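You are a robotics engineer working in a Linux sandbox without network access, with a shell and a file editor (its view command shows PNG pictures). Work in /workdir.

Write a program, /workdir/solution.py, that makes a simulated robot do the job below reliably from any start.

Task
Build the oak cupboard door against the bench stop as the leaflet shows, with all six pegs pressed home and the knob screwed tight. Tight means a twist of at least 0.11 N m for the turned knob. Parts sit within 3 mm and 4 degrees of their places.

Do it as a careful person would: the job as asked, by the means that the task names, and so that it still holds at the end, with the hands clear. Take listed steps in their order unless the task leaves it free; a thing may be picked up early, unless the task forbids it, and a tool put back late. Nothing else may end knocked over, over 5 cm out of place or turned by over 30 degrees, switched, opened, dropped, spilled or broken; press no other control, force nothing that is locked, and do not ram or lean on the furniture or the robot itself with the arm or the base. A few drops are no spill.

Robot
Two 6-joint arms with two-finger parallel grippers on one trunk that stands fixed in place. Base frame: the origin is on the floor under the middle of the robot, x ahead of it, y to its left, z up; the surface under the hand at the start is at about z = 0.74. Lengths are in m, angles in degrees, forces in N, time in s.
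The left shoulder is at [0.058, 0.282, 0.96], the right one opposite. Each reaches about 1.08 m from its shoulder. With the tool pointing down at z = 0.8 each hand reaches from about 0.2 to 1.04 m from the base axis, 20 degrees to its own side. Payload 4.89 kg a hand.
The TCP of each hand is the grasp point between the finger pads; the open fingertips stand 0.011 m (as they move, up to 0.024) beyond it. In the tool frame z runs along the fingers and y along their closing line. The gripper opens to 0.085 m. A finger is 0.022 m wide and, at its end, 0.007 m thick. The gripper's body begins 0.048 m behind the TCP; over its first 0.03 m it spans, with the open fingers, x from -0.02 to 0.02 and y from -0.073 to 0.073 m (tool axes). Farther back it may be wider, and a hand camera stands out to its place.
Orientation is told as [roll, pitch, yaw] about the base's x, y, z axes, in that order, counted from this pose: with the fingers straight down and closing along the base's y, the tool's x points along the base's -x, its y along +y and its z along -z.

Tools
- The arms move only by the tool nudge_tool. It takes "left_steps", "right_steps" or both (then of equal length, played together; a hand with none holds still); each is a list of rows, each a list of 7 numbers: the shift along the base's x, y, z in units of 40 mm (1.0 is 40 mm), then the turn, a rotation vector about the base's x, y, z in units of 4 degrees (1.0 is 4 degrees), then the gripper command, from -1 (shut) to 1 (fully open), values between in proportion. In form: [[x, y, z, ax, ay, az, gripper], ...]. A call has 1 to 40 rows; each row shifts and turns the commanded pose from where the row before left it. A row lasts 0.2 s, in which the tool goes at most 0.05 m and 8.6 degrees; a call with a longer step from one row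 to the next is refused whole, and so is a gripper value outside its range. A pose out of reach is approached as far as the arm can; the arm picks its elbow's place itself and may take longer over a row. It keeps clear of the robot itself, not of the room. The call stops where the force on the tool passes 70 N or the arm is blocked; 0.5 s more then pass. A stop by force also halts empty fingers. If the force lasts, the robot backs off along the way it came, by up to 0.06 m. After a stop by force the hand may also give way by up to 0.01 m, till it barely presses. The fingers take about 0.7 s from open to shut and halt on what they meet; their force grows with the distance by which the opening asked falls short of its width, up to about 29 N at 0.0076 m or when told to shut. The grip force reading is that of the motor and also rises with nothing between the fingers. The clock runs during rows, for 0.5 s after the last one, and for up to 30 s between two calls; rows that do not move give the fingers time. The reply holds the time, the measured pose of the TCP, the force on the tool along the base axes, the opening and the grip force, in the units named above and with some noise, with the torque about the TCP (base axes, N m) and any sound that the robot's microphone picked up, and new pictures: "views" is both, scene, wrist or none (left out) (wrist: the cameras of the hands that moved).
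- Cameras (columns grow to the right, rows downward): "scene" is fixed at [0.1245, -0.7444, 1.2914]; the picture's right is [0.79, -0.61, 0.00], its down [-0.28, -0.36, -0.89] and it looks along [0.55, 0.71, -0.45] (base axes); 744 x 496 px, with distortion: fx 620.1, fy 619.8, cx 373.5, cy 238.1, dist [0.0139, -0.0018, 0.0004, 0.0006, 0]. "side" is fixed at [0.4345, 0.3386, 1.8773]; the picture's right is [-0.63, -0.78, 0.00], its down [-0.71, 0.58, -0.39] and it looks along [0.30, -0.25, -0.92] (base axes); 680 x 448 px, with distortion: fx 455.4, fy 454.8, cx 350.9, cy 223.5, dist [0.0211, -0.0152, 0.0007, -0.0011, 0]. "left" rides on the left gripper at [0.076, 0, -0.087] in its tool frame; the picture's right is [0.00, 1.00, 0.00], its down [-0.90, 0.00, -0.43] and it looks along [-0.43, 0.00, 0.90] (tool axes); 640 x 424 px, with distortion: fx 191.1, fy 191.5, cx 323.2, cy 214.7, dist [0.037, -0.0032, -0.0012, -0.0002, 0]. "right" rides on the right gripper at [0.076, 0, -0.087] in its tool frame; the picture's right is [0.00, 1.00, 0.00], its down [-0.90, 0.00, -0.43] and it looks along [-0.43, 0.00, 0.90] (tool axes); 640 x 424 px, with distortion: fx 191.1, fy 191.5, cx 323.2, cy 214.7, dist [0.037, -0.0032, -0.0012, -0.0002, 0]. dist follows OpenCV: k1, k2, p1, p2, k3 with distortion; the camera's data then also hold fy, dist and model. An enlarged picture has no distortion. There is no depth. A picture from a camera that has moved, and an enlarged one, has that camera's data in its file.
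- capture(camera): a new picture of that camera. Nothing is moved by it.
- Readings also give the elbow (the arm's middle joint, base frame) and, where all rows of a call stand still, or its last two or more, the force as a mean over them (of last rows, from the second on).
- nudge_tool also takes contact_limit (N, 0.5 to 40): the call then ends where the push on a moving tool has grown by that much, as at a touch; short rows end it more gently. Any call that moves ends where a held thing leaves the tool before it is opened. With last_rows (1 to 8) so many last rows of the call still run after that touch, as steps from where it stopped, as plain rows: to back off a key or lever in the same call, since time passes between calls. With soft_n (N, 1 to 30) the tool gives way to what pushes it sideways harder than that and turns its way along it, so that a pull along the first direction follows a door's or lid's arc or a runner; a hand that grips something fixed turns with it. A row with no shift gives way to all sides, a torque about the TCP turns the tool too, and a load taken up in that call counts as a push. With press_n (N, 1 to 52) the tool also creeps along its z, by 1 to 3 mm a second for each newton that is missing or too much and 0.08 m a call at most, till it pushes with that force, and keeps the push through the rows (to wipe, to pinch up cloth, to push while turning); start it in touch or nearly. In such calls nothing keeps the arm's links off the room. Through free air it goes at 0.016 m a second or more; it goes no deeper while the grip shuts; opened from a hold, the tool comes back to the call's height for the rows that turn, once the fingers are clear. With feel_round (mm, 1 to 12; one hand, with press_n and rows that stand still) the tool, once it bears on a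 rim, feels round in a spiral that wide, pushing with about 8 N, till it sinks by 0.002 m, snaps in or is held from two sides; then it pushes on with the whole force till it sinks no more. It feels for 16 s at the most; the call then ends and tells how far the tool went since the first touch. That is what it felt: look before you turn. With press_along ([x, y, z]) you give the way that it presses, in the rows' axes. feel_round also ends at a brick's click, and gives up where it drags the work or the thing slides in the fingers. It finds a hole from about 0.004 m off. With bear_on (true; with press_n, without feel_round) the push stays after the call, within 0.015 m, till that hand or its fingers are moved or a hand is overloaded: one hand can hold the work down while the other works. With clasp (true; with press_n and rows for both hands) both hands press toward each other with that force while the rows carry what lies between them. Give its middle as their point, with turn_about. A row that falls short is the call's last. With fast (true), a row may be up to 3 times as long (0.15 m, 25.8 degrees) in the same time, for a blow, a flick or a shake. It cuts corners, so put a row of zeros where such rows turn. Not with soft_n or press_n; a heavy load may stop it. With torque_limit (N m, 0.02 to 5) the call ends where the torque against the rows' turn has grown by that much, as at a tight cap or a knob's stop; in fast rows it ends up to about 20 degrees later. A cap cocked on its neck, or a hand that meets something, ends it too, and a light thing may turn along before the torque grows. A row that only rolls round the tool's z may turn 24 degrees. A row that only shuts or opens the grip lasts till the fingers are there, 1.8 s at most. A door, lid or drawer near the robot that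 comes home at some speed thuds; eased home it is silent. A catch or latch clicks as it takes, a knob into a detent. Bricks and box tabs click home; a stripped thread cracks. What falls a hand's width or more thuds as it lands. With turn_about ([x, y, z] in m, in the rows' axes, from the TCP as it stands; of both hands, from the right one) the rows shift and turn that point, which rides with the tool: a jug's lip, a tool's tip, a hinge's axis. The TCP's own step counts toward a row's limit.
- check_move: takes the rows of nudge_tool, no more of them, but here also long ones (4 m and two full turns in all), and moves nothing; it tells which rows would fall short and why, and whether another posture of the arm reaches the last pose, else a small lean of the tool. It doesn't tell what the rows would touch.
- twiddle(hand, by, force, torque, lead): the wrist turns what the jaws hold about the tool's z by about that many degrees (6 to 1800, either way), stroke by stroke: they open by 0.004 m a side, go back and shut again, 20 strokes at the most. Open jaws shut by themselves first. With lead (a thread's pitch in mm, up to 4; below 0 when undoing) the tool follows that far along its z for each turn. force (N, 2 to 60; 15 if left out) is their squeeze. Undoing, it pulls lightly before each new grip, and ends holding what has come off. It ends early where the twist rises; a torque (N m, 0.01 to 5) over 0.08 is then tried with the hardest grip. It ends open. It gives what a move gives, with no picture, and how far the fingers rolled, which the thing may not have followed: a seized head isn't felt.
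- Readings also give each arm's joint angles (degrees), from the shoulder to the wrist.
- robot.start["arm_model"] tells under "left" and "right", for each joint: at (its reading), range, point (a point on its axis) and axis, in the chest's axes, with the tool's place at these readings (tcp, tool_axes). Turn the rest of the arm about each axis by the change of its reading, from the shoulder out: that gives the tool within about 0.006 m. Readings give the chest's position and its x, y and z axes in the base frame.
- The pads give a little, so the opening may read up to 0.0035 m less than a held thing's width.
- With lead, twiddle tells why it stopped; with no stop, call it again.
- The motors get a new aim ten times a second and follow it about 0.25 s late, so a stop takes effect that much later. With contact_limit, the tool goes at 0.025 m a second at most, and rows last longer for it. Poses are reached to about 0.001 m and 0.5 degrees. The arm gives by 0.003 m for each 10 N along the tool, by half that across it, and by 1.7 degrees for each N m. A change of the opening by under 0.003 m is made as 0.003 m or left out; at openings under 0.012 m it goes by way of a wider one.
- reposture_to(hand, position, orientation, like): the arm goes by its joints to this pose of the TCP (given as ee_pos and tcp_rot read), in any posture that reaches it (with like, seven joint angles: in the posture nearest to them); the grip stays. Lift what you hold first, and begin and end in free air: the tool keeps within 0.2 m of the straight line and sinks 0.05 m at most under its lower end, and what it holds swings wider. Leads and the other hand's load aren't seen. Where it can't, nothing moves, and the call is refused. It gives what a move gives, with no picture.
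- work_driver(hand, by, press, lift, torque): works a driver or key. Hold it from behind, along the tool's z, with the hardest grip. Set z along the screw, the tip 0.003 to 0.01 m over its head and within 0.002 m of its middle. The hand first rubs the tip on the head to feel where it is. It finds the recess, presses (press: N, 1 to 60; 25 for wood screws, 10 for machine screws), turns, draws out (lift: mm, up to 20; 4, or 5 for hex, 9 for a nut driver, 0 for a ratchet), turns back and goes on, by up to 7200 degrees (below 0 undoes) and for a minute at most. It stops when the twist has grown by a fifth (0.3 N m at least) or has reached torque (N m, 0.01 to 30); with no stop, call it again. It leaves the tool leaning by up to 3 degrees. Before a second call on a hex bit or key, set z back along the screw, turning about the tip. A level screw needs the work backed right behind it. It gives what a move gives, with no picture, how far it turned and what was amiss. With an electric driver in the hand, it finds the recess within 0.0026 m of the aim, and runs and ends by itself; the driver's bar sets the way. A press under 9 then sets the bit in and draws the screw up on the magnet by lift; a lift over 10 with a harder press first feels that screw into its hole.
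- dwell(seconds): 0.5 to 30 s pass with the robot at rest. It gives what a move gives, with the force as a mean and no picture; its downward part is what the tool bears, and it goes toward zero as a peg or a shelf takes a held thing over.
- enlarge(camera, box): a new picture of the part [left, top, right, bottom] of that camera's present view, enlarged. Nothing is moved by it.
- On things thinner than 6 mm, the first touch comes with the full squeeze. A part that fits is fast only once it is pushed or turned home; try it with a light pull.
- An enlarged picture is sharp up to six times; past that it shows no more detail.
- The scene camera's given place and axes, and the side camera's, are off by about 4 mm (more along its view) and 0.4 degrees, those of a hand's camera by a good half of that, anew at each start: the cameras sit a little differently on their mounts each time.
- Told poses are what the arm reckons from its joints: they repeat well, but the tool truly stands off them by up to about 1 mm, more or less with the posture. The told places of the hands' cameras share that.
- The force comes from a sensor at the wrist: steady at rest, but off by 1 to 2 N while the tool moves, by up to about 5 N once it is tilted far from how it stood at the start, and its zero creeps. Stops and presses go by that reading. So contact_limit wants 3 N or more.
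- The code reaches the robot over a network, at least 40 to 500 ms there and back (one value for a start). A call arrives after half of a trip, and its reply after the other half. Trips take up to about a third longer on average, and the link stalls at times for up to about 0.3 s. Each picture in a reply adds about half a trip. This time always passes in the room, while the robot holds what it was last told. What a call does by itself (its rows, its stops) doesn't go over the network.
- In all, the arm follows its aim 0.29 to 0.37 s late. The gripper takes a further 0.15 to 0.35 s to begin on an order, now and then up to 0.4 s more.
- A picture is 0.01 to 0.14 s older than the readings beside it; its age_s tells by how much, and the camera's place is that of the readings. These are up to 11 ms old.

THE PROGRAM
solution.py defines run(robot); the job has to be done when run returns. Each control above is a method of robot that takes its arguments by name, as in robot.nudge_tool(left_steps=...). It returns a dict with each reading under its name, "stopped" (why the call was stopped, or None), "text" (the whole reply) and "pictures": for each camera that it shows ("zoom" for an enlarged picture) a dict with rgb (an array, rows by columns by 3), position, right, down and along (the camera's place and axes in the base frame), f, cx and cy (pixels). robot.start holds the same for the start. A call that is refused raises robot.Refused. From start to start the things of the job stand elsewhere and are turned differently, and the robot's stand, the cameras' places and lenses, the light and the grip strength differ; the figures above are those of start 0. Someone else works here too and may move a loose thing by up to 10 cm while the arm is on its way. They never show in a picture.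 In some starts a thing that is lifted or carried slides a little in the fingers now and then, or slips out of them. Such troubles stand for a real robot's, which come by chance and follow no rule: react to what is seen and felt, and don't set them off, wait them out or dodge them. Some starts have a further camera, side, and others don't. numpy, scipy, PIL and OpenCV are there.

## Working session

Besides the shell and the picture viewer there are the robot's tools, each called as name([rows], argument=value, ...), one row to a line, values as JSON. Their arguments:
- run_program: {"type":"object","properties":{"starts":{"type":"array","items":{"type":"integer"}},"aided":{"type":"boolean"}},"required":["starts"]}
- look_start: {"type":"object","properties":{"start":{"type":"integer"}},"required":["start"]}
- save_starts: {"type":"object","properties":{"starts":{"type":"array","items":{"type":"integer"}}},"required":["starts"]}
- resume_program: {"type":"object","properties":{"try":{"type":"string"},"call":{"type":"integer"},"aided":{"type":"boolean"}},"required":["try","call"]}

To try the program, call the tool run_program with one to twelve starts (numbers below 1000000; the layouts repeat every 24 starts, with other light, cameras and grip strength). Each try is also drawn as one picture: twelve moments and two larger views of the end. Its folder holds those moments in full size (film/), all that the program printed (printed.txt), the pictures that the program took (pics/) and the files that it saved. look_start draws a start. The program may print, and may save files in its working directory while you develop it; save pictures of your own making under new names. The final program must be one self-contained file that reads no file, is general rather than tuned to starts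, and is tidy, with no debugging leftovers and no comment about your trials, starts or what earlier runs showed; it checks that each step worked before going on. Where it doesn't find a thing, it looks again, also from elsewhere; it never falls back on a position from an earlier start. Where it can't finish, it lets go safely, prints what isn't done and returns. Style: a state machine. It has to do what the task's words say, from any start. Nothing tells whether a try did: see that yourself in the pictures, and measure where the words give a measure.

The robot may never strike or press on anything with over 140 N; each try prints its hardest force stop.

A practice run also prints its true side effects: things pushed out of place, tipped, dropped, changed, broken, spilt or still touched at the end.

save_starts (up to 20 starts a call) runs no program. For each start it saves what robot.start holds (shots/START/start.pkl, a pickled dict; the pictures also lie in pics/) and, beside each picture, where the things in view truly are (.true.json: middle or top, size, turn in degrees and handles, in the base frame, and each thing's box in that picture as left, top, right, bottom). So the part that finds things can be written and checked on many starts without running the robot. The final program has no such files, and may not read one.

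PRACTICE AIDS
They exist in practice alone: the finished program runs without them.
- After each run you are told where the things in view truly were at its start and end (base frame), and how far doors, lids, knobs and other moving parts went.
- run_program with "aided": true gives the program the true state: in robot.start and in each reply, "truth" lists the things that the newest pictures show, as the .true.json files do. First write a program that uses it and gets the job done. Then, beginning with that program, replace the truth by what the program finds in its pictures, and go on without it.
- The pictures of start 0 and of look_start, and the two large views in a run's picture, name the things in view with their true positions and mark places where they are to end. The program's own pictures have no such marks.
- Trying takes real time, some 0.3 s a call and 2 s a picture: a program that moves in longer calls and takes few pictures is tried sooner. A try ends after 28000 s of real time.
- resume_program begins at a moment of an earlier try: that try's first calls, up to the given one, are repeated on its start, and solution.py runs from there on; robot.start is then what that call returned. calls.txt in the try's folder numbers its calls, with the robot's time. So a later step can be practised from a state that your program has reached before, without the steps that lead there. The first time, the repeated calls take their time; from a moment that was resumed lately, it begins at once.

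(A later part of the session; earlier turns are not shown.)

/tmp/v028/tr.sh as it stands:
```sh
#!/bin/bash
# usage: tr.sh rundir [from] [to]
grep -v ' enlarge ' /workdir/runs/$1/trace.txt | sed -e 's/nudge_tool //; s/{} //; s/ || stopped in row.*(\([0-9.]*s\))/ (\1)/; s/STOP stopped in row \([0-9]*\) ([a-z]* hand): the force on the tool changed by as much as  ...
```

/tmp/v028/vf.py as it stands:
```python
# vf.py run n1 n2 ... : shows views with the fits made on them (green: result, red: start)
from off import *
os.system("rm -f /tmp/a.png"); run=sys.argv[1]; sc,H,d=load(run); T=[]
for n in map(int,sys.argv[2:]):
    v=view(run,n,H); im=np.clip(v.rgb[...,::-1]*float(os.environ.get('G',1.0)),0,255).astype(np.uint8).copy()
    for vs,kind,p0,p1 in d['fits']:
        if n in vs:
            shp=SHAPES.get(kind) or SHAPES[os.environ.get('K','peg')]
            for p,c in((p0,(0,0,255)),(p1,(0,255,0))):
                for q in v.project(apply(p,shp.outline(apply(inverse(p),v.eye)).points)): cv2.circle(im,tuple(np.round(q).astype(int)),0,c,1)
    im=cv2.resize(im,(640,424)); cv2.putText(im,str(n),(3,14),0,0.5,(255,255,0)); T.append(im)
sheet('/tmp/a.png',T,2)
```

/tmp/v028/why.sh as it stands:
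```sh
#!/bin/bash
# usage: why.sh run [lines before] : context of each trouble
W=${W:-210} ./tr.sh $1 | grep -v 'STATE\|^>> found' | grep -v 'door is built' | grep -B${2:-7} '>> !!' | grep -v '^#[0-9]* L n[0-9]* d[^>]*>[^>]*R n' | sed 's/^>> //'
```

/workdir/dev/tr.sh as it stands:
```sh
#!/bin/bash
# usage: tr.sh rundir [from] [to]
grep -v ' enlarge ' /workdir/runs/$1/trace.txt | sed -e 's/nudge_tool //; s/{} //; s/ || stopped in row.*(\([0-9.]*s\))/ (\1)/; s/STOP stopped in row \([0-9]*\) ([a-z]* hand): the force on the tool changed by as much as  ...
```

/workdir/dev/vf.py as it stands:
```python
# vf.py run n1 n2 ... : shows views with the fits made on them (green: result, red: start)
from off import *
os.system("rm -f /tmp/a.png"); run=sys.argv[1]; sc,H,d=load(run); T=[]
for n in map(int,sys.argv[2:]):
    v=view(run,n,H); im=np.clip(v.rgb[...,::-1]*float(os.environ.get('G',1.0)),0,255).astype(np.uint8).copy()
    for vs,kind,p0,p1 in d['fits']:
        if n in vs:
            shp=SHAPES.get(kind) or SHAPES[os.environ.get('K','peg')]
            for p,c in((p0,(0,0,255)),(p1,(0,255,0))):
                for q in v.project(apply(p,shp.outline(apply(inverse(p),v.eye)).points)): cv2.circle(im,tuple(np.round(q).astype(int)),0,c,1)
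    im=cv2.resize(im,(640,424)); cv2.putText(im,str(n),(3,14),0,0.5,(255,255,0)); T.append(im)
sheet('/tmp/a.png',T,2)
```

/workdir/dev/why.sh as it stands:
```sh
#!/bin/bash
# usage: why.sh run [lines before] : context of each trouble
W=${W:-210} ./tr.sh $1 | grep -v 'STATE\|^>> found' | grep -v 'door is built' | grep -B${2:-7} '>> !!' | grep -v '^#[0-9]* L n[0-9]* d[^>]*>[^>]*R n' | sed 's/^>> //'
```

run_program(starts=[62,63,64,65,66,67,68,69,70,71,78,81])

```text
start 62: the program ran to its end; ended at 1223 s after 515 calls; force stops 0; side effects: none; picture: runs/036_start62/film.png
truly, at the start (base frame, m): closing stile middle [0.661, -0.017, 0.755], turned 103.0 degrees; end rail middle [0.662, 0.24, 0.75], turned -81.0 degrees; middle rail middle [0.685, 0.165, 0.75], turned -90.0 degrees; end rail middle [0.704, 0.363, 0.75], turned 121.0 degrees; tongued board middle [0.636, -0.26, 0.75], turned -91.0 degrees; tongued board middle [0.589, -0.437, 0.75], turned 97.0 degrees; tongued board middle [0.735, -0.341, 0.75], turned 87.0 degrees; tongued board middle [0.676, -0.507, 0.75], turned 106.0 degrees; tongued board middle [0.772, -0.214, 0.75], turned -83.0 degrees; tongued board middle [0.925, -0.486, 0.75], turned 168.0 degrees; joint peg middle [0.845, 0.36, 0.747], turned 117.0 degrees; joint peg middle [0.79, 0.228, 0.747], turned -107.0 degrees; joint peg middle [0.782, 0.094, 0.747], turned 90.0 degrees; joint peg middle [0.98, 0.354, 0.747], turned -111.0 degrees; joint peg middle [1.044, 0.253, 0.747], turned 162.0 degrees; joint peg middle [0.983, 0.106, 0.747], turned -48.0 degrees
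truly, at the end (base frame, m): closing stile middle [0.719, -0.049, 0.755], turned 90.0 degrees; end rail middle [0.8, 0.076, 0.75], turned -90.0 degrees; middle rail middle [0.8, -0.049, 0.75], turned -90.0 degrees; end rail middle [0.8, -0.174, 0.75], turned 90.0 degrees; tongued board middle [0.84, -0.112, 0.75], turned -90.0 degrees; tongued board middle [0.8, 0.014, 0.75], turned 90.0 degrees; tongued board middle [0.8, -0.111, 0.75], turned 90.0 degrees; tongued board middle [0.76, -0.111, 0.75], turned 90.0 degrees; tongued board middle [0.84, 0.014, 0.75], turned -90.0 degrees; tongued board middle [0.76, 0.014, 0.75], turned 90.0 degrees; joint peg middle [0.876, 0.076, 0.76], turned 116.0 degrees; joint peg middle [0.724, -0.174, 0.76], turned -179.0 degrees; joint peg middle [0.876, -0.049, 0.76], turned 144.0 degrees; joint peg middle [0.724, 0.076, 0.76], turned -112.0 degrees; joint peg middle [0.724, -0.049, 0.76], turned 157.0 degrees; joint peg middle [0.876, -0.174, 0.76], turned -177.0 degrees
the rails in the hinge stile: the board is not where it was
the pegs in the closing stile: the peg is not where it was
The door is built.

start 63: the program ran to its end; ended at 1176 s after 469 calls; force stops 0; side effects: none; picture: runs/036_start63/film.png
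truly, at the start (base frame, m): closing stile middle [0.656, 0.108, 0.755], turned 137.0 degrees; end rail middle [0.619, 0.334, 0.75], turned -94.0 degrees; middle rail middle [0.635, 0.265, 0.75], turned -90.0 degrees; end rail middle [0.783, 0.543, 0.75], turned 130.0 degrees; tongued board middle [0.532, -0.112, 0.75], turned -82.0 degrees; tongued board middle [0.577, -0.273, 0.75], turned 8.0 degrees; tongued board middle [0.618, -0.134, 0.75], turned -100.0 degrees; tongued board middle [0.678, -0.256, 0.75], turned -102.0 degrees; tongued board middle [0.729, -0.125, 0.75], turned -28.0 degrees; tongued board middle [0.88, -0.252, 0.75], turned -104.0 degrees; joint peg middle [0.681, 0.437, 0.747], turned 10.0 degrees; joint peg middle [0.743, 0.365, 0.747], turned 84.0 degrees; joint peg middle [0.787, 0.311, 0.762], turned -90.0 degrees; joint peg middle [1.008, 0.377, 0.747], turned 87.0 degrees; joint peg middle [0.9, 0.351, 0.747], turned 146.0 degrees; joint peg middle [0.815, 0.248, 0.747], turned 39.0 degrees
truly, at the end (base frame, m): closing stile middle [0.669, 0.05, 0.755], turned 90.0 degrees; end rail middle [0.75, 0.175, 0.75], turned -90.0 degrees; middle rail middle [0.75, 0.05, 0.75], turned -90.0 degrees; end rail middle [0.75, -0.075, 0.75], turned 90.0 degrees; tongued board middle [0.79, 0.112, 0.75], turned -90.0 degrees; tongued board middle [0.75, -0.013, 0.75], turned -90.0 degrees; tongued board middle [0.791, -0.013, 0.75], turned -90.0 degrees; tongued board middle [0.71, -0.013, 0.75], turned -90.0 degrees; tongued board middle [0.75, 0.112, 0.75], turned -90.0 degrees; tongued board middle [0.71, 0.112, 0.75], turned -90.0 degrees; joint peg middle [0.674, 0.05, 0.76], turned 16.0 degrees; joint peg middle [0.826, -0.076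, 0.76], turned 77.0 degrees; joint peg middle [0.826, 0.049, 0.76], turned -90.0 degrees; joint peg middle [0.674, -0.075, 0.76], turned 38.0 degrees; joint peg middle [0.826, 0.174, 0.76], turned 103.0 degrees; joint peg middle [0.674, 0.175, 0.76], turned 14.0 degrees
The door is built.

start 64: the program ran to its end; ended at 1122 s after 441 calls; force stops 0; side effects: none; picture: runs/036_start64/film.png
truly, at the start (base frame, m): closing stile middle [0.614, -0.033, 0.755], turned 64.0 degrees; end rail middle [0.592, 0.29, 0.75], turned -82.0 degrees; middle rail middle [0.62, 0.154, 0.75], turned -96.0 degrees; end rail middle [0.634, 0.498, 0.75], turned -128.0 degrees; tongued board middle [0.522, -0.241, 0.75], turned 25.0 degrees; tongued board middle [0.532, -0.423, 0.75], turned -67.0 degrees; tongued board middle [0.609, -0.269, 0.75], turned -91.0 degrees; tongued board middle [0.63, -0.44, 0.75], turned -98.0 degrees; tongued board middle [0.741, -0.225, 0.75], turned -168.0 degrees; tongued board middle [0.865, -0.407, 0.75], turned 19.0 degrees; joint peg middle [0.823, 0.373, 0.747], turned -74.0 degrees; joint peg middle [0.729, 0.29, 0.762], turned -90.0 degrees; joint peg middle [0.804, 0.186, 0.747], turned -27.0 degrees; joint peg middle [0.778, 0.419, 0.747], turned 100.0 degrees; joint peg middle [0.908, 0.268, 0.747], turned -72.0 degrees; joint peg middle [0.957, 0.234, 0.747], turned -96.0 degrees
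truly, at the end (base frame, m): closing stile middle [0.619, -0.001, 0.755], turned 90.0 degrees; end rail middle [0.7, 0.124, 0.75], turned -90.0 degrees; middle rail middle [0.7, -0.001, 0.75], turned -90.0 degrees; end rail middle [0.7, -0.126, 0.75], turned 90.0 degrees; tongued board middle [0.74, -0.064, 0.75], turned -90.0 degrees; tongued board middle [0.66, -0.063, 0.75], turned -90.0 degrees; tongued board middle [0.7, -0.063, 0.75], turned -90.0 degrees; tongued board middle [0.7, 0.062, 0.75], turned -90.0 degrees; tongued board middle [0.74, 0.061, 0.75], turned 90.0 degrees; tongued board middle [0.66, 0.062, 0.75], turned -90.0 degrees; joint peg middle [0.624, -0.001, 0.76], turned -81.0 degrees; joint peg middle [0.776, -0.001, 0.76], turned -91.0 degrees; joint peg middle [0.624, -0.126, 0.76], turned -122.0 degrees; joint peg middle [0.776, -0.126, 0.76], turned 101.0 degrees; joint peg middle [0.776, 0.124, 0.76], turned -100.0 degrees; joint peg middle [0.624, 0.124, 0.76], turned -80.0 degrees
the rails in the hinge stile: the rail is not where it was
The door is built.

start 65: the program ran to its end; ended at 1159 s after 479 calls; force stops 0; side effects: none; picture: runs/036_start65/film.png
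truly, at the start (base frame, m): closing stile middle [0.709, 0.089, 0.755], turned 104.0 degrees; end rail middle [0.789, 0.566, 0.75], turned 65.0 degrees; middle rail middle [0.618, 0.332, 0.75], turned -112.0 degrees; end rail middle [0.633, 0.517, 0.75], turned 174.0 degrees; tongued board middle [0.593, -0.1, 0.75], turned -108.0 degrees; tongued board middle [0.537, -0.218, 0.75], turned -89.0 degrees; tongued board middle [0.681, -0.122, 0.75], turned -82.0 degrees; tongued board middle [0.634, -0.301, 0.75], turned -101.0 degrees; tongued board middle [0.837, -0.175, 0.75], turned -90.0 degrees; tongued board middle [0.749, -0.293, 0.75], turned -66.0 degrees; joint peg middle [0.885, 0.38, 0.747], turned 6.0 degrees; joint peg middle [0.744, 0.35, 0.747], turned -86.0 degrees; joint peg middle [0.764, 0.274, 0.747], turned -66.0 degrees; joint peg middle [0.972, 0.398, 0.747], turned -140.0 degrees; joint peg middle [0.896, 0.434, 0.747], turned 146.0 degrees; joint peg middle [0.946, 0.34, 0.747], turned 122.0 degrees
truly, at the end (base frame, m): closing stile middle [0.669, 0.1, 0.755], turned 90.0 degrees; end rail middle [0.75, -0.025, 0.75], turned 90.0 degrees; middle rail middle [0.75, 0.1, 0.75], turned -90.0 degrees; end rail middle [0.75, 0.225, 0.75], turned -90.0 degrees; tongued board middle [0.79, 0.162, 0.75], turned -90.0 degrees; tongued board middle [0.75, 0.037, 0.75], turned -90.0 degrees; tongued board middle [0.79, 0.037, 0.75], turned -90.0 degrees; tongued board middle [0.71, 0.037, 0.75], turned -90.0 degrees; tongued board middle [0.75, 0.162, 0.75], turned -90.0 degrees; tongued board middle [0.71, 0.162, 0.75], turned -90.0 degrees; joint peg middle [0.826, -0.026, 0.76], turned 81.0 degrees; joint peg middle [0.674, -0.025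, 0.76], turned 117.0 degrees; joint peg middle [0.826, 0.099, 0.76], turned -129.0 degrees; joint peg middle [0.674, 0.225, 0.76], turned -121.0 degrees; joint peg middle [0.674, 0.1, 0.76], turned 145.0 degrees; joint peg middle [0.826, 0.224, 0.76], turned 121.0 degrees
the pegs in the closing stile: the peg is not where it was
The door is built.

start 66: the program ran to its end; ended at 1081 s after 471 calls; force stops 0; side effects: none; picture: runs/036_start66/film.png
truly, at the start (base frame, m): closing stile middle [0.702, 0.143, 0.755], turned -157.0 degrees; end rail middle [1.04, 0.417, 0.75], turned -169.0 degrees; middle rail middle [0.713, 0.286, 0.75], turned -83.0 degrees; end rail middle [0.754, 0.532, 0.75], turned -79.0 degrees; tongued board middle [0.626, -0.091, 0.75], turned 55.0 degrees; tongued board middle [0.595, -0.314, 0.75], turned 99.0 degrees; tongued board middle [0.826, -0.229, 0.75], turned -4.0 degrees; tongued board middle [0.698, -0.336, 0.75], turned 84.0 degrees; tongued board middle [0.748, -0.029, 0.75], turned -89.0 degrees; tongued board middle [0.914, -0.345, 0.75], turned 33.0 degrees; joint peg middle [0.838, 0.404, 0.762], turned -92.0 degrees; joint peg middle [0.743, 0.387, 0.747], turned 72.0 degrees; joint peg middle [0.936, 0.167, 0.747], turned -114.0 degrees; joint peg middle [0.88, 0.402, 0.762], turned -92.0 degrees; joint peg middle [0.878, 0.357, 0.762], turned -92.0 degrees; joint peg middle [0.859, 0.253, 0.747], turned -163.0 degrees
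truly, at the end (base frame, m): closing stile middle [0.719, 0.051, 0.755], turned 90.0 degrees; end rail middle [0.8, -0.075, 0.75], turned 90.0 degrees; middle rail middle [0.8, 0.05, 0.75], turned -90.0 degrees; end rail middle [0.8, 0.176, 0.75], turned -90.0 degrees; tongued board middle [0.84, -0.013, 0.75], turned 90.0 degrees; tongued board middle [0.8, -0.012, 0.75], turned 90.0 degrees; tongued board middle [0.8, 0.113, 0.75], turned -90.0 degrees; tongued board middle [0.759, -0.011, 0.75], turned 90.0 degrees; tongued board middle [0.84, 0.112, 0.75], turned -90.0 degrees; tongued board middle [0.76, 0.114, 0.75], turned -90.0 degrees; joint peg middle [0.876, 0.175, 0.76], turned -92.0 degrees; joint peg middle [0.876, -0.075, 0.76], turned 98.0 degrees; joint peg middle [0.724, -0.074, 0.76], turned -102.0 degrees; joint peg middle [0.724, 0.051, 0.76], turned -93.0 degrees; joint peg middle [0.876, 0.05, 0.76], turned -92.0 degrees; joint peg middle [0.724, 0.176, 0.76], turned -163.0 degrees
the rails in the hinge stile: the rail was pushed aside and has to be looked for
The door is built.

start 67: the program ran to its end; ended at 1181 s after 539 calls; force stops 0; side effects: none; picture: runs/036_start67/film.png
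truly, at the start (base frame, m): closing stile middle [0.554, -0.11, 0.755], turned 94.0 degrees; end rail middle [0.63, 0.223, 0.75], turned 53.0 degrees; middle rail middle [0.604, 0.087, 0.75], turned -83.0 degrees; end rail middle [0.66, -0.118, 0.75], turned 158.0 degrees; tongued board middle [0.583, -0.32, 0.75], turned -86.0 degrees; tongued board middle [0.576, -0.443, 0.75], turned 27.0 degrees; tongued board middle [0.652, -0.274, 0.75], turned -92.0 degrees; tongued board middle [0.675, -0.528, 0.75], turned -82.0 degrees; tongued board middle [0.823, -0.34, 0.75], turned 175.0 degrees; tongued board middle [0.827, -0.495, 0.75], turned -65.0 degrees; joint peg middle [0.845, 0.327, 0.747], turned -129.0 degrees; joint peg middle [0.747, 0.196, 0.747], turned 87.0 degrees; joint peg middle [0.779, 0.09, 0.747], turned -86.0 degrees; joint peg middle [0.941, 0.272, 0.747], turned 167.0 degrees; joint peg middle [0.935, 0.188, 0.747], turned -101.0 degrees; joint peg middle [0.862, 0.115, 0.747], turned -14.0 degrees
truly, at the end (base frame, m): closing stile middle [0.669, -0.101, 0.755], turned 90.0 degrees; end rail middle [0.75, 0.024, 0.75], turned -90.0 degrees; middle rail middle [0.75, -0.101, 0.75], turned -90.0 degrees; end rail middle [0.75, -0.226, 0.75], turned 90.0 degrees; tongued board middle [0.791, -0.164, 0.75], turned -90.0 degrees; tongued board middle [0.75, -0.038, 0.75], turned -90.0 degrees; tongued board middle [0.79, -0.038, 0.75], turned -90.0 degrees; tongued board middle [0.711, -0.164, 0.75], turned -90.0 degrees; tongued board middle [0.751, -0.163, 0.75], turned 90.0 degrees; tongued board middle [0.71, -0.039, 0.75], turned -90.0 degrees; joint peg middle [0.826, 0.024, 0.76], turned -158.0 degrees; joint peg middle [0.674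, -0.226, 0.76], turned 63.0 degrees; joint peg middle [0.826, -0.101, 0.76], turned -136.0 degrees; joint peg middle [0.826, -0.226, 0.76], turned -49.0 degrees; joint peg middle [0.674, -0.101, 0.76], turned -136.0 degrees; joint peg middle [0.674, 0.024, 0.76], turned -19.0 degrees
the pegs in the hinge stile: the peg is not where it was
the boards in their grooves: stopped in row 8 (right hand): the held thing left the tool; the commanded pose is now the measured one
The door is built.

start 68: the program ran to its end; ended at 1213 s after 523 calls; force stops 0; side effects: none; picture: runs/036_start68/film.png
truly, at the start (base frame, m): closing stile middle [0.576, 0.005, 0.755], turned 67.0 degrees; end rail middle [0.632, 0.225, 0.75], turned -91.0 degrees; middle rail middle [0.731, -0.028, 0.75], turned -166.0 degrees; end rail middle [0.631, 0.366, 0.75], turned 136.0 degrees; tongued board middle [0.603, -0.216, 0.75], turned -85.0 degrees; tongued board middle [0.576, -0.351, 0.75], turned -173.0 degrees; tongued board middle [0.665, -0.29, 0.75], turned -89.0 degrees; tongued board middle [0.64, -0.473, 0.75], turned -76.0 degrees; tongued board middle [0.736, -0.196, 0.75], turned 72.0 degrees; tongued board middle [0.745, -0.408, 0.75], turned -106.0 degrees; joint peg middle [0.831, 0.349, 0.747], turned 98.0 degrees; joint peg middle [0.749, 0.265, 0.747], turned 97.0 degrees; joint peg middle [0.755, 0.128, 0.747], turned -86.0 degrees; joint peg middle [0.925, 0.225, 0.747], turned -91.0 degrees; joint peg middle [0.821, 0.24, 0.762], turned -90.0 degrees; joint peg middle [0.861, 0.233, 0.747], turned 85.0 degrees
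truly, at the end (base frame, m): closing stile middle [0.669, -0.05, 0.755], turned 90.0 degrees; end rail middle [0.75, 0.074, 0.75], turned -90.0 degrees; middle rail middle [0.75, -0.051, 0.75], turned 90.0 degrees; end rail middle [0.75, -0.176, 0.75], turned 90.0 degrees; tongued board middle [0.79, -0.113, 0.75], turned -90.0 degrees; tongued board middle [0.79, 0.012, 0.75], turned 90.0 degrees; tongued board middle [0.75, -0.113, 0.75], turned -90.0 degrees; tongued board middle [0.71, 0.012, 0.75], turned -90.0 degrees; tongued board middle [0.75, 0.012, 0.75], turned 90.0 degrees; tongued board middle [0.71, -0.113, 0.75], turned -90.0 degrees; joint peg middle [0.674, -0.05, 0.76], turned 97.0 degrees; joint peg middle [0.674, -0.175, 0.76], turned 98.0 degrees; joint peg middle [0.826, -0.176, 0.76], turned -129.0 degrees; joint peg middle [0.826, 0.074, 0.76], turned -120.0 degrees; joint peg middle [0.826, -0.051, 0.76], turned -90.0 degrees; joint peg middle [0.674, 0.075, 0.76], turned 79.0 degrees
the rails in the hinge stile: the rail is not where it was
the pegs in the hinge stile: stopped in row 5 (left hand): the held thing left the tool; the commanded pose is now the measured one
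the boards in their grooves: stopped in row 10 (right hand): the held thing left the tool; the commanded pose is now the measured one
The door is built.

start 69: the program ran to its end; ended at 1277 s after 567 calls; force stops 0; side effects: none; picture: runs/036_start69/film.png
truly, at the start (base frame, m): closing stile middle [0.561, 0.007, 0.755], turned 100.0 degrees; end rail middle [0.646, 0.252, 0.75], turned -89.0 degrees; middle rail middle [0.691, 0.015, 0.75], turned 4.0 degrees; end rail middle [0.758, 0.417, 0.75], turned -138.0 degrees; tongued board middle [0.573, -0.307, 0.75], turned 53.0 degrees; tongued board middle [0.565, -0.42, 0.75], turned 5.0 degrees; tongued board middle [0.675, -0.192, 0.75], turned -74.0 degrees; tongued board middle [0.667, -0.462, 0.75], turned -70.0 degrees; tongued board middle [0.88, -0.324, 0.75], turned -102.0 degrees; tongued board middle [0.882, -0.461, 0.75], turned -68.0 degrees; joint peg middle [0.774, 0.277, 0.762], turned -87.0 degrees; joint peg middle [0.662, 0.174, 0.747], turned -64.0 degrees; joint peg middle [0.754, 0.127, 0.747], turned 135.0 degrees; joint peg middle [0.656, 0.314, 0.747], turned -174.0 degrees; joint peg middle [0.895, 0.106, 0.747], turned -107.0 degrees; joint peg middle [0.89, 0.055, 0.747], turned -172.0 degrees
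truly, at the end (base frame, m): closing stile middle [0.669, -0.049, 0.755], turned 90.0 degrees; end rail middle [0.75, 0.076, 0.75], turned -90.0 degrees; middle rail middle [0.75, -0.049, 0.75], turned -90.0 degrees; end rail middle [0.75, -0.174, 0.75], turned 90.0 degrees; tongued board middle [0.79, 0.013, 0.75], turned 89.0 degrees; tongued board middle [0.75, 0.014, 0.75], turned -91.0 degrees; tongued board middle [0.789, -0.111, 0.75], turned -90.0 degrees; tongued board middle [0.709, -0.111, 0.75], turned -90.0 degrees; tongued board middle [0.749, -0.111, 0.75], turned -90.0 degrees; tongued board middle [0.71, 0.014, 0.75], turned -90.0 degrees; joint peg middle [0.826, -0.05, 0.76], turned -86.0 degrees; joint peg middle [0.674, -0.049, 0.76], turned -100.0 degrees; joint peg middle [0.826, -0.175, 0.76], turned 122.0 degrees; joint peg middle [0.826, 0.075, 0.76], turned -180.0 degrees; joint peg middle [0.674, 0.076, 0.76], turned -100.0 degrees; joint peg middle [0.674, -0.174, 0.76], turned -177.0 degrees
the rails in the hinge stile: the rail is not where it was
the rails in the hinge stile: stopped in row 11 (left hand): the held thing left the tool; the commanded pose is now the measured one
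the rails in the hinge stile: stopped in row 5 (left hand): the held thing left the tool; the commanded pose is now the measured one
the rails in the hinge stile: the rail is not home
the boards in their grooves: stopped in row 7 (right hand): the held thing left the tool; the commanded pose is now the measured one
The door is built.

start 70: the program ran to its end; ended at 1248 s after 517 calls; force stops 0; side effects: none; picture: runs/036_start70/film.png
truly, at the start (base frame, m): closing stile middle [0.445, -0.063, 0.755], turned 86.0 degrees; end rail middle [0.538, 0.216, 0.75], turned -109.0 degrees; middle rail middle [0.538, -0.052, 0.75], turned 12.0 degrees; end rail middle [0.649, 0.368, 0.75], turned 96.0 degrees; tongued board middle [0.585, -0.212, 0.75], turned -90.0 degrees; tongued board middle [0.456, -0.431, 0.75], turned 175.0 degrees; tongued board middle [0.513, -0.314, 0.75], turned -68.0 degrees; tongued board middle [0.588, -0.474, 0.75], turned -73.0 degrees; tongued board middle [0.642, -0.331, 0.75], turned -71.0 degrees; tongued board middle [0.823, -0.453, 0.75], turned -69.0 degrees; joint peg middle [0.679, 0.235, 0.762], turned -90.0 degrees; joint peg middle [0.679, 0.19, 0.762], turned -90.0 degrees; joint peg middle [0.666, -0.004, 0.747], turned 9.0 degrees; joint peg middle [0.833, 0.294, 0.747], turned 10.0 degrees; joint peg middle [0.831, 0.2, 0.747], turned 35.0 degrees; joint peg middle [0.665, 0.044, 0.747], turned -107.0 degrees
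truly, at the end (base frame, m): closing stile middle [0.569, -0.099, 0.755], turned 90.0 degrees; end rail middle [0.65, 0.026, 0.75], turned -90.0 degrees; middle rail middle [0.65, -0.099, 0.75], turned 90.0 degrees; end rail middle [0.65, -0.224, 0.75], turned 90.0 degrees; tongued board middle [0.65, -0.036, 0.75], turned -90.0 degrees; tongued board middle [0.65, -0.161, 0.75], turned 90.0 degrees; tongued board middle [0.69, -0.162, 0.75], turned -90.0 degrees; tongued board middle [0.61, -0.161, 0.75], turned -90.0 degrees; tongued board middle [0.69, -0.037, 0.75], turned -90.0 degrees; tongued board middle [0.61, -0.036, 0.75], turned -90.0 degrees; joint peg middle [0.574, -0.224, 0.76], turned 99.0 degrees; joint peg middle [0.726, -0.099, 0.76], turned -91.0 degrees; joint peg middle [0.726, -0.224, 0.76], turned 97.0 degrees; joint peg middle [0.574, 0.026, 0.76], turned 15.0 degrees; joint peg middle [0.726, 0.026, 0.76], turned 59.0 degrees; joint peg middle [0.574, -0.099, 0.76], turned -121.0 degrees
the rails in the hinge stile: the rail is not where it was
the pegs in the hinge stile: stopped in row 14 (left hand): the held thing left the tool; the commanded pose is now the measured one
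the pegs in the closing stile: the peg was pushed aside and has to be looked for
The door is built.

start 71: the program ran to its end; ended at 1061 s after 449 calls; force stops 0; side effects: none; picture: runs/036_start71/film.png
truly, at the start (base frame, m): closing stile middle [0.623, 0.008, 0.755], turned 91.0 degrees; end rail middle [0.803, 0.529, 0.75], turned -118.0 degrees; middle rail middle [0.738, 0.128, 0.75], turned 177.0 degrees; end rail middle [0.589, 0.28, 0.75], turned 167.0 degrees; tongued board middle [0.616, -0.22, 0.75], turned -28.0 degrees; tongued board middle [0.614, -0.339, 0.75], turned -43.0 degrees; tongued board middle [0.706, -0.108, 0.75], turned -75.0 degrees; tongued board middle [0.727, -0.298, 0.75], turned -99.0 degrees; tongued board middle [0.804, -0.155, 0.75], turned 148.0 degrees; tongued board middle [0.885, -0.367, 0.75], turned -134.0 degrees; joint peg middle [0.7, 0.296, 0.747], turned -133.0 degrees; joint peg middle [0.829, 0.34, 0.762], turned -90.0 degrees; joint peg middle [0.812, 0.195, 0.747], turned 108.0 degrees; joint peg middle [1.009, 0.329, 0.747], turned -81.0 degrees; joint peg middle [0.871, 0.34, 0.762], turned -90.0 degrees; joint peg middle [0.93, 0.276, 0.747], turned -17.0 degrees
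truly, at the end (base frame, m): closing stile middle [0.719, 0.052, 0.755], turned 90.0 degrees; end rail middle [0.8, -0.074, 0.75], turned 90.0 degrees; middle rail middle [0.8, 0.051, 0.75], turned -90.0 degrees; end rail middle [0.8, 0.176, 0.75], turned -90.0 degrees; tongued board middle [0.839, -0.012, 0.75], turned -90.0 degrees; tongued board middle [0.759, -0.011, 0.75], turned -90.0 degrees; tongued board middle [0.799, -0.012, 0.75], turned -90.0 degrees; tongued board middle [0.8, 0.114, 0.75], turned -90.0 degrees; tongued board middle [0.84, 0.113, 0.75], turned 90.0 degrees; tongued board middle [0.76, 0.114, 0.75], turned -90.0 degrees; joint peg middle [0.724, 0.052, 0.76], turned -140.0 degrees; joint peg middle [0.876, 0.05, 0.76], turned -91.0 degrees; joint peg middle [0.876, -0.075, 0.76], turned 80.0 degrees; joint peg middle [0.724, -0.073, 0.76], turned -103.0 degrees; joint peg middle [0.876, 0.175, 0.76], turned -90.0 degrees; joint peg middle [0.724, 0.177, 0.76], turned 41.0 degrees
The door is built.

start 78: the program ran to its end; ended at 1228 s after 499 calls; force stops 0; side effects: none; picture: runs/036_start78/film.png
truly, at the start (base frame, m): closing stile middle [0.496, 0.115, 0.755], turned 95.0 degrees; end rail middle [0.637, 0.584, 0.75], turned -88.0 degrees; middle rail middle [0.653, 0.116, 0.75], turned -42.0 degrees; end rail middle [0.577, 0.335, 0.75], turned 76.0 degrees; tongued board middle [0.473, -0.137, 0.75], turned -87.0 degrees; tongued board middle [0.605, -0.377, 0.75], turned 2.0 degrees; tongued board middle [0.598, -0.078, 0.75], turned 60.0 degrees; tongued board middle [0.567, -0.223, 0.75], turned 65.0 degrees; tongued board middle [0.764, -0.143, 0.75], turned -82.0 degrees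; tongued board middle [0.791, -0.365, 0.75], turned -139.0 degrees; joint peg middle [0.729, 0.435, 0.762], turned -90.0 degrees; joint peg middle [0.689, 0.452, 0.747], turned -118.0 degrees; joint peg middle [0.729, 0.345, 0.762], turned -90.0 degrees; joint peg middle [0.858, 0.454, 0.747], turned 61.0 degrees; joint peg middle [0.823, 0.392, 0.747], turned -130.0 degrees; joint peg middle [0.935, 0.383, 0.747], turned -99.0 degrees
truly, at the end (base frame, m): closing stile middle [0.619, 0.101, 0.755], turned 90.0 degrees; end rail middle [0.7, -0.025, 0.75], turned 90.0 degrees; middle rail middle [0.7, 0.1, 0.75], turned -90.0 degrees; end rail middle [0.7, 0.226, 0.75], turned -90.0 degrees; tongued board middle [0.699, 0.038, 0.75], turned -90.0 degrees; tongued board middle [0.659, 0.038, 0.75], turned -90.0 degrees; tongued board middle [0.739, 0.038, 0.75], turned 90.0 degrees; tongued board middle [0.7, 0.163, 0.75], turned 90.0 degrees; tongued board middle [0.74, 0.162, 0.75], turned -90.0 degrees; tongued board middle [0.66, 0.163, 0.75], turned -90.0 degrees; joint peg middle [0.776, -0.025, 0.76], turned -91.0 degrees; joint peg middle [0.624, -0.024, 0.76], turned -121.0 degrees; joint peg middle [0.776, 0.1, 0.76], turned -90.0 degrees; joint peg middle [0.776, 0.225, 0.76], turned 59.0 degrees; joint peg middle [0.624, 0.226, 0.76], turned -149.0 degrees; joint peg middle [0.624, 0.101, 0.76], turned -81.0 degrees
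the rails in the hinge stile: stopped in row 5 (left hand): the held thing left the tool; the commanded pose is now the measured one
the rails in the hinge stile: stopped in row 6 (left hand): the held thing left the tool; the commanded pose is now the measured one
The door is built.

start 81: the program ran to its end; ended at 1210 s after 489 calls; force stops 0; side effects: none; picture: runs/036_start81/film.png
truly, at the start (base frame, m): closing stile middle [0.741, -0.024, 0.755], turned 93.0 degrees; end rail middle [0.686, 0.267, 0.75], turned -145.0 degrees; middle rail middle [0.604, 0.065, 0.75], turned 20.0 degrees; end rail middle [0.731, 0.534, 0.75], turned 28.0 degrees; tongued board middle [0.614, -0.208, 0.75], turned 52.0 degrees; tongued board middle [0.675, -0.36, 0.75], turned 131.0 degrees; tongued board middle [0.718, -0.242, 0.75], turned -89.0 degrees; tongued board middle [0.872, -0.511, 0.75], turned 21.0 degrees; tongued board middle [0.833, -0.219, 0.75], turned 103.0 degrees; tongued board middle [0.949, -0.339, 0.75], turned 145.0 degrees; joint peg middle [0.952, 0.434, 0.747], turned -35.0 degrees; joint peg middle [0.933, 0.165, 0.747], turned -56.0 degrees; joint peg middle [0.828, 0.173, 0.747], turned 51.0 degrees; joint peg middle [0.84, 0.388, 0.747], turned -66.0 degrees; joint peg middle [1.07, 0.207, 0.747], turned -64.0 degrees; joint peg middle [0.908, 0.249, 0.747], turned -38.0 degrees
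truly, at the end (base frame, m): closing stile middle [0.719, 0.0, 0.755], turned 90.0 degrees; end rail middle [0.8, 0.125, 0.75], turned -90.0 degrees; middle rail middle [0.8, 0.0, 0.75], turned 90.0 degrees; end rail middle [0.8, -0.125, 0.75], turned 90.0 degrees; tongued board middle [0.839, -0.062, 0.75], turned 90.0 degrees; tongued board middle [0.8, 0.063, 0.75], turned 90.0 degrees; tongued board middle [0.84, 0.063, 0.75], turned -90.0 degrees; tongued board middle [0.76, 0.063, 0.75], turned -90.0 degrees; tongued board middle [0.799, -0.062, 0.75], turned 90.0 degrees; tongued board middle [0.759, -0.062, 0.75], turned 90.0 degrees; joint peg middle [0.876, 0.125, 0.76], turned 80.0 degrees; joint peg middle [0.724, 0.0, 0.76], turned -114.0 degrees; joint peg middle [0.876, 0.0, 0.76], turned 73.0 degrees; joint peg middle [0.876, -0.125, 0.76], turned 101.0 degrees; joint peg middle [0.724, 0.125, 0.76], turned -63.0 degrees; joint peg middle [0.724, -0.125, 0.76], turned -22.0 degrees
the pegs in the closing stile: the peg does not roll
The door is built.
```

```bash
cd /workdir; ls runs | tail -14; cd dev; for f in [a-g]_*.py; do cmp $f v035/$f; done; ./why.sh 036_start81 14 | cut -c1-220 | tail -20
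```

```text
035_start60
035_start61
036_start62
036_start63
036_start64
036_start65
036_start66
036_start67
036_start68
036_start69
036_start70
036_start71
036_start78
036_start81
#399 {cl35} L n11 d[-1.7,0.7,-17.2] g-1.00 -> [0.7242,0.1246,0.8017] [0.0,0.0,100.4] F[-4.4,1.3,20.7] gap 0.0 t=876.9 || heard: snap
#400 L n5 d[1.5,-0.7,44.0] g-1.00 -> [0.7243,0.1243,0.8361] [0.2,0.0,100.4] F[0.0,0.3,-0.3] gap 0.0 t=878.7
roll peg left (903.5 240.9 6.6 y53.8 p-0 r0) aim [-36.0,0.0,0.0] shift [3.0,-2.0,0.0] cost 1.02
#401 L n24 d[187.5,116.9,-29.9] g-1.00 -> [0.912,0.2401,0.8056] [0.0,-0.1,-36.2] F[0.0,0.5,0.2] gap 0.0 t=885.7
#402 {cl3} L n2 d[0.0,0.3,-32.8] g-1.00 -> [0.9122,0.2404,0.7771] [0.0,-0.1,-36.1] F[-0.2,-0.1,1.1] gap 0.0 t=888.0 TOUCH
#403 L n4 d[6.5,-4.7,-2.0] g-1.00 -> [0.9184,0.2358,0.7767] [0.1,-0.1,-36.2] F[-0.1,-0.3,3.4] gap 0.0 t=889.6
#404 L n4 d[0.1,-0.0,44.4] g-0.06 -> [0.9182,0.2357,0.819] [0.0,0.0,-36.2] F[0.0,0.4,-0.6] gap 0.04 t=891.9
fit peg v 405 (905.5 239.0 6.6 y52.2 p-0 r0) d [-1.2,0.4,0.0] h0.96 s1.00
roll peg left (905.5 239.0 6.6 y52.2 p-0 r0) aim [-38.0,0.0,0.0] shift [3.0,-2.0,0.0] cost 0.99
#406 L n5 d[-4.4,2.9,-13.6] g-1.00 -> [0.9143,0.2388,0.8061] [0.0,0.0,-37.8] F[-0.2,0.0,-0.2] gap 0.0 t=895.4
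#407 {cl3} L n2 d[-0.1,-0.1,-33.0] g-1.00 -> [0.9146,0.2389,0.7772] [0.0,0.0,-37.8] F[0.0,-0.1,0.9] gap 0.0 t=897.7 TOUCH
#408 L n4 d[6.3,-4.9,-2.0] g-1.00 -> [0.9207,0.2343,0.7769] [0.0,-0.1,-37.8] F[-0.3,0.3,2.9] gap 0.0 t=899.4
#409 L n4 d[0.1,-0.1,44.4] g-0.06 -> [0.9206,0.2336,0.8192] [0.0,0.0,-37.8] F[-0.2,0.1,-0.6] gap 0.04 t=901.6
fit peg v 410 (906.0 238.3 6.6 y52.0 p-0 r0) d [-2.7,1.8,0.0] h0.94 s1.00
!! the pegs in the closing stile: the peg does not roll
```

```bash
cd /workdir/dev; ./why.sh 036_start69 8 | cut -c1-200 | grep -B8 "not home"; cd ../runs; for d in 036_start*; do echo -n "$d: "; grep " twiddle " $d/trace.txt | sed 's/.*fingers rolled: \([0-9.-]*\).*strokes: \([0-9]*\)\(.*\)(.*/\1\3/' | tr '\n' ' '; echo -n " snaps: "; grep -c "snap" $d/trace.txt; done
```

```text
#229 L n3 d[0.3,0.2,0.2] g-1.00 -> [0.7021,-0.1757,0.7642] [0.0,0.0,179.6] F[0.8,-0.6,0.5] gap 0.04 t=421.9
#230 {cl10} L n4 d[52.6,0.1,0.1] g-1.00 -> [0.7509,-0.1751,0.7642] [0.0,-0.1,-180.0] F[0.6,-1.1,0.6] gap 0.04 t=425.0 TOUCH
#231 L n1 d[0.0,0.0,0.0] g0.20 -> [0.7509,-0.1751,0.7643] [0.0,-0.1,-180.0] F[0.5,-0.4,0.6] gap 0.0511 t=426.5
#232 L n9 d[-58.1,74.7,85.0] g1.00 -> [0.6926,-0.1004,0.8498] [0.1,24.9,179.8] F[0.9,-0.6,0.2] gap 0.0851 t=429.2
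fit stile v 233 (830.5 -50.7 0.0 y-89.8 p-0 r0) d [-0.1,-0.3,0.0] b1.00 f1.00 h1.00 l0.84 r0.77
fit rail v 233 (750.3 -51.0 0.0 y-0.0 p-0 r0) d [0.3,0.4,0.0] b1.00 h0.62 l1.00 r1.00
fit rail v 233 (749.9 74.4 0.0 y-180.0 p-0 r0) d [-0.0,0.5,0.0] h0.54 l1.00 r1.00
fit rail v 233 (744.7 -175.5 0.0 y0.2 p-0 r0) d [-5.4,-0.4,0.0] b0.00 h0.50 l0.97 r1.00
!! the rails in the hinge stile: the rail is not home
036_start62: 900.0  900.0  207.0 / stopped: the twist at the wrist rose to the torque asked for   snaps: 6
036_start63: 910.0  910.0  197.0 / stopped: the twist at the wrist rose to the torque asked for   snaps: 6
036_start64: 890.0  910.0  214.0 / stopped: the twist at the wrist rose to the torque asked for   snaps: 6
036_start65: 880.0  900.0  230.0 / stopped: the twist at the wrist rose to the torque asked for   snaps: 6
036_start66: 890.0  910.0  216.0 / stopped: the twist at the wrist rose to the torque asked for   snaps: 6
036_start67: 920.0  900.0  182.0 / stopped: the twist at the wrist rose to the torque asked for   snaps: 6
036_start68: 900.0  900.0  199.0 / stopped: the twist at the wrist rose to the torque asked for   snaps: 6
036_start69: 900.0  900.0  251.0 / stopped: the twist at the wrist rose to the torque asked for   snaps: 6
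036_start70: 900.0  900.0  203.0 / stopped: the twist at the wrist rose to the torque asked for   snaps: 6
036_start71: 950.0  910.0  137.0 / stopped: the twist at the wrist rose to the torque asked for   snaps: 6
036_start78: 1010.0  910.0  82.0 / stopped: the twist at the wrist rose to the torque asked for   snaps: 6
036_start81: 890.0  910.0  220.0 / stopped: the twist at the wrist rose to the torque asked for   snaps: 6
```

```bash
cd /workdir/dev; W=200 ./tr.sh 036_start69 233 262 | grep '^>>' | grep -v STATE | cut -c1-200 | head -24; echo; W=200 ./tr.sh 035_start55 140 168 | grep '^>>' | grep -v STATE | cut -c1-200 | head -20; python3 vf.py 036_start69 233
```

```text
>> fit stile v 246 (830.6 -50.8 0.0 y-89.8 p-0 r0) d [0.2,-0.1,0.0] b1.00 f1.00 h0.98 l0.85 r0.75
>> fit rail v 246 (749.6 -51.2 0.0 y0.2 p-0 r0) d [-0.9,-0.1,0.0] b0.50 h1.00 l1.00 r1.00
>> fit rail v 246 (749.4 74.3 0.0 y-179.8 p-0 r0) d [-0.6,0.1,0.0] f1.00 h1.00 l1.00 r0.99
>> found 2.7s board(564.5 -420.8 0.0 y5.0 p-0 r0)1.00 rack(798.1 232.5 0.0 y93.3 p-0 r0)0.98 stile(540.9 9.8 0.0 y90.2 p-0 r0)0.95 board(881.8 -460.8 0.0 y112.0 p-0 r0)0.89 board(666.5 -461.5 0.0 y110
>> reach rail right (750.2 -175.5 0.0 y-179.8 p-0 r0) aim [0.0,0.0,0.0] gap 0.051 cost 0.10 
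>> fit rail v 255 (749.9 -175.7 0.0 y-179.9 p-0 r0) d [-0.3,-0.2,0.0] f1.00 h0.54 l1.00 r1.00
>> fit stile v 261 (830.5 -50.3 0.0 y-90.0 p-0 r0) d [-0.1,0.5,0.0] b1.00 f1.00 h1.00 l0.83 r0.82
>> fit rail v 261 (749.9 -51.0 0.0 y0.2 p-0 r0) d [0.4,-0.6,0.0] b1.00 h0.79 l1.00 r1.00
>> fit rail v 261 (749.7 74.5 0.0 y-179.9 p-0 r0) d [-0.0,-0.7,0.0] f1.00 h0.75 l1.00 r1.00
>> fit rail v 261 (750.3 -174.8 0.0 y179.9 p-0 r0) d [0.2,0.7,0.0] f1.00 h0.71 l1.00 r0.85
>> stand_peg peg left (774.8 276.3 32.0 y0.0 p90 r0) aim [-0.0,0.0,0.0] gap 0.024 cost 0.38 to (825.5 -50.3 36.0 y0.0 p90 r0) [-0.0,0.0,0.0]
>> reach peg left (774.8 276.3 32.0 y0.0 p90 r0) aim [-0.0,0.0,0.0] gap 0.024 cost 0.15 

>> fit stile v 153 (780.8 48.0 0.0 y-89.9 p-0 r0) d [0.3,-0.0,0.0] b1.00 f1.00 h0.97 l0.84 r0.88
>> fit rail v 153 (699.7 172.9 0.0 y0.3 p-0 r0) d [-0.2,0.2,0.0] b1.00 h1.00 l1.00 r1.00
>> found 2.7s stile(491.8 22.0 0.0 y91.6 p-0 r0)1.00 rack(750.2 338.1 0.0 y90.0 p-0 r0)1.00 board(514.0 -211.7 0.0 y17.2 p-0 r0)0.98 board(626.1 -361.1 0.0 y78.2 p-0 r0)0.96 rail(589.3 254.0 0.0 y175.
>> reach rail right (700.2 -77.7 0.0 y0.1 p-0 r0) aim [0.0,0.0,0.0] gap 0.051 cost 0.11 
>> fit rail v 162 (700.8 -76.9 0.0 y0.2 p-0 r0) d [0.6,0.8,0.0] b1.00 h0.44 l1.00 r1.00
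>> fit stile v 168 (781.2 48.6 0.0 y-90.0 p-0 r0) d [0.4,0.6,0.0] b1.00 f1.00 h1.00 l0.84 r0.91
>> fit rail v 168 (700.6 173.5 0.0 y0.3 p-0 r0) d [0.1,-0.2,0.0] b1.00 h0.58 l1.00 r1.00
>> fit rail v 168 (701.0 -76.2 0.0 y-0.1 p-0 r0) d [0.2,0.9,0.0] b1.00 h0.62 l0.80 r1.00
>> lay board right (672.8 28.7 0.0 y92.7 p-0 r0) aim [-87.0,0.0,0.0] gap 0.051 cost 0.20 to (780.0 -190.0 0.0 y180.0 p-0 r0) [-0.0,0.0,0.0]
>> reach board right (672.8 28.7 0.0 y92.7 p-0 r0) aim [-87.0,0.0,0.0] gap 0.051 cost 0.05 
```

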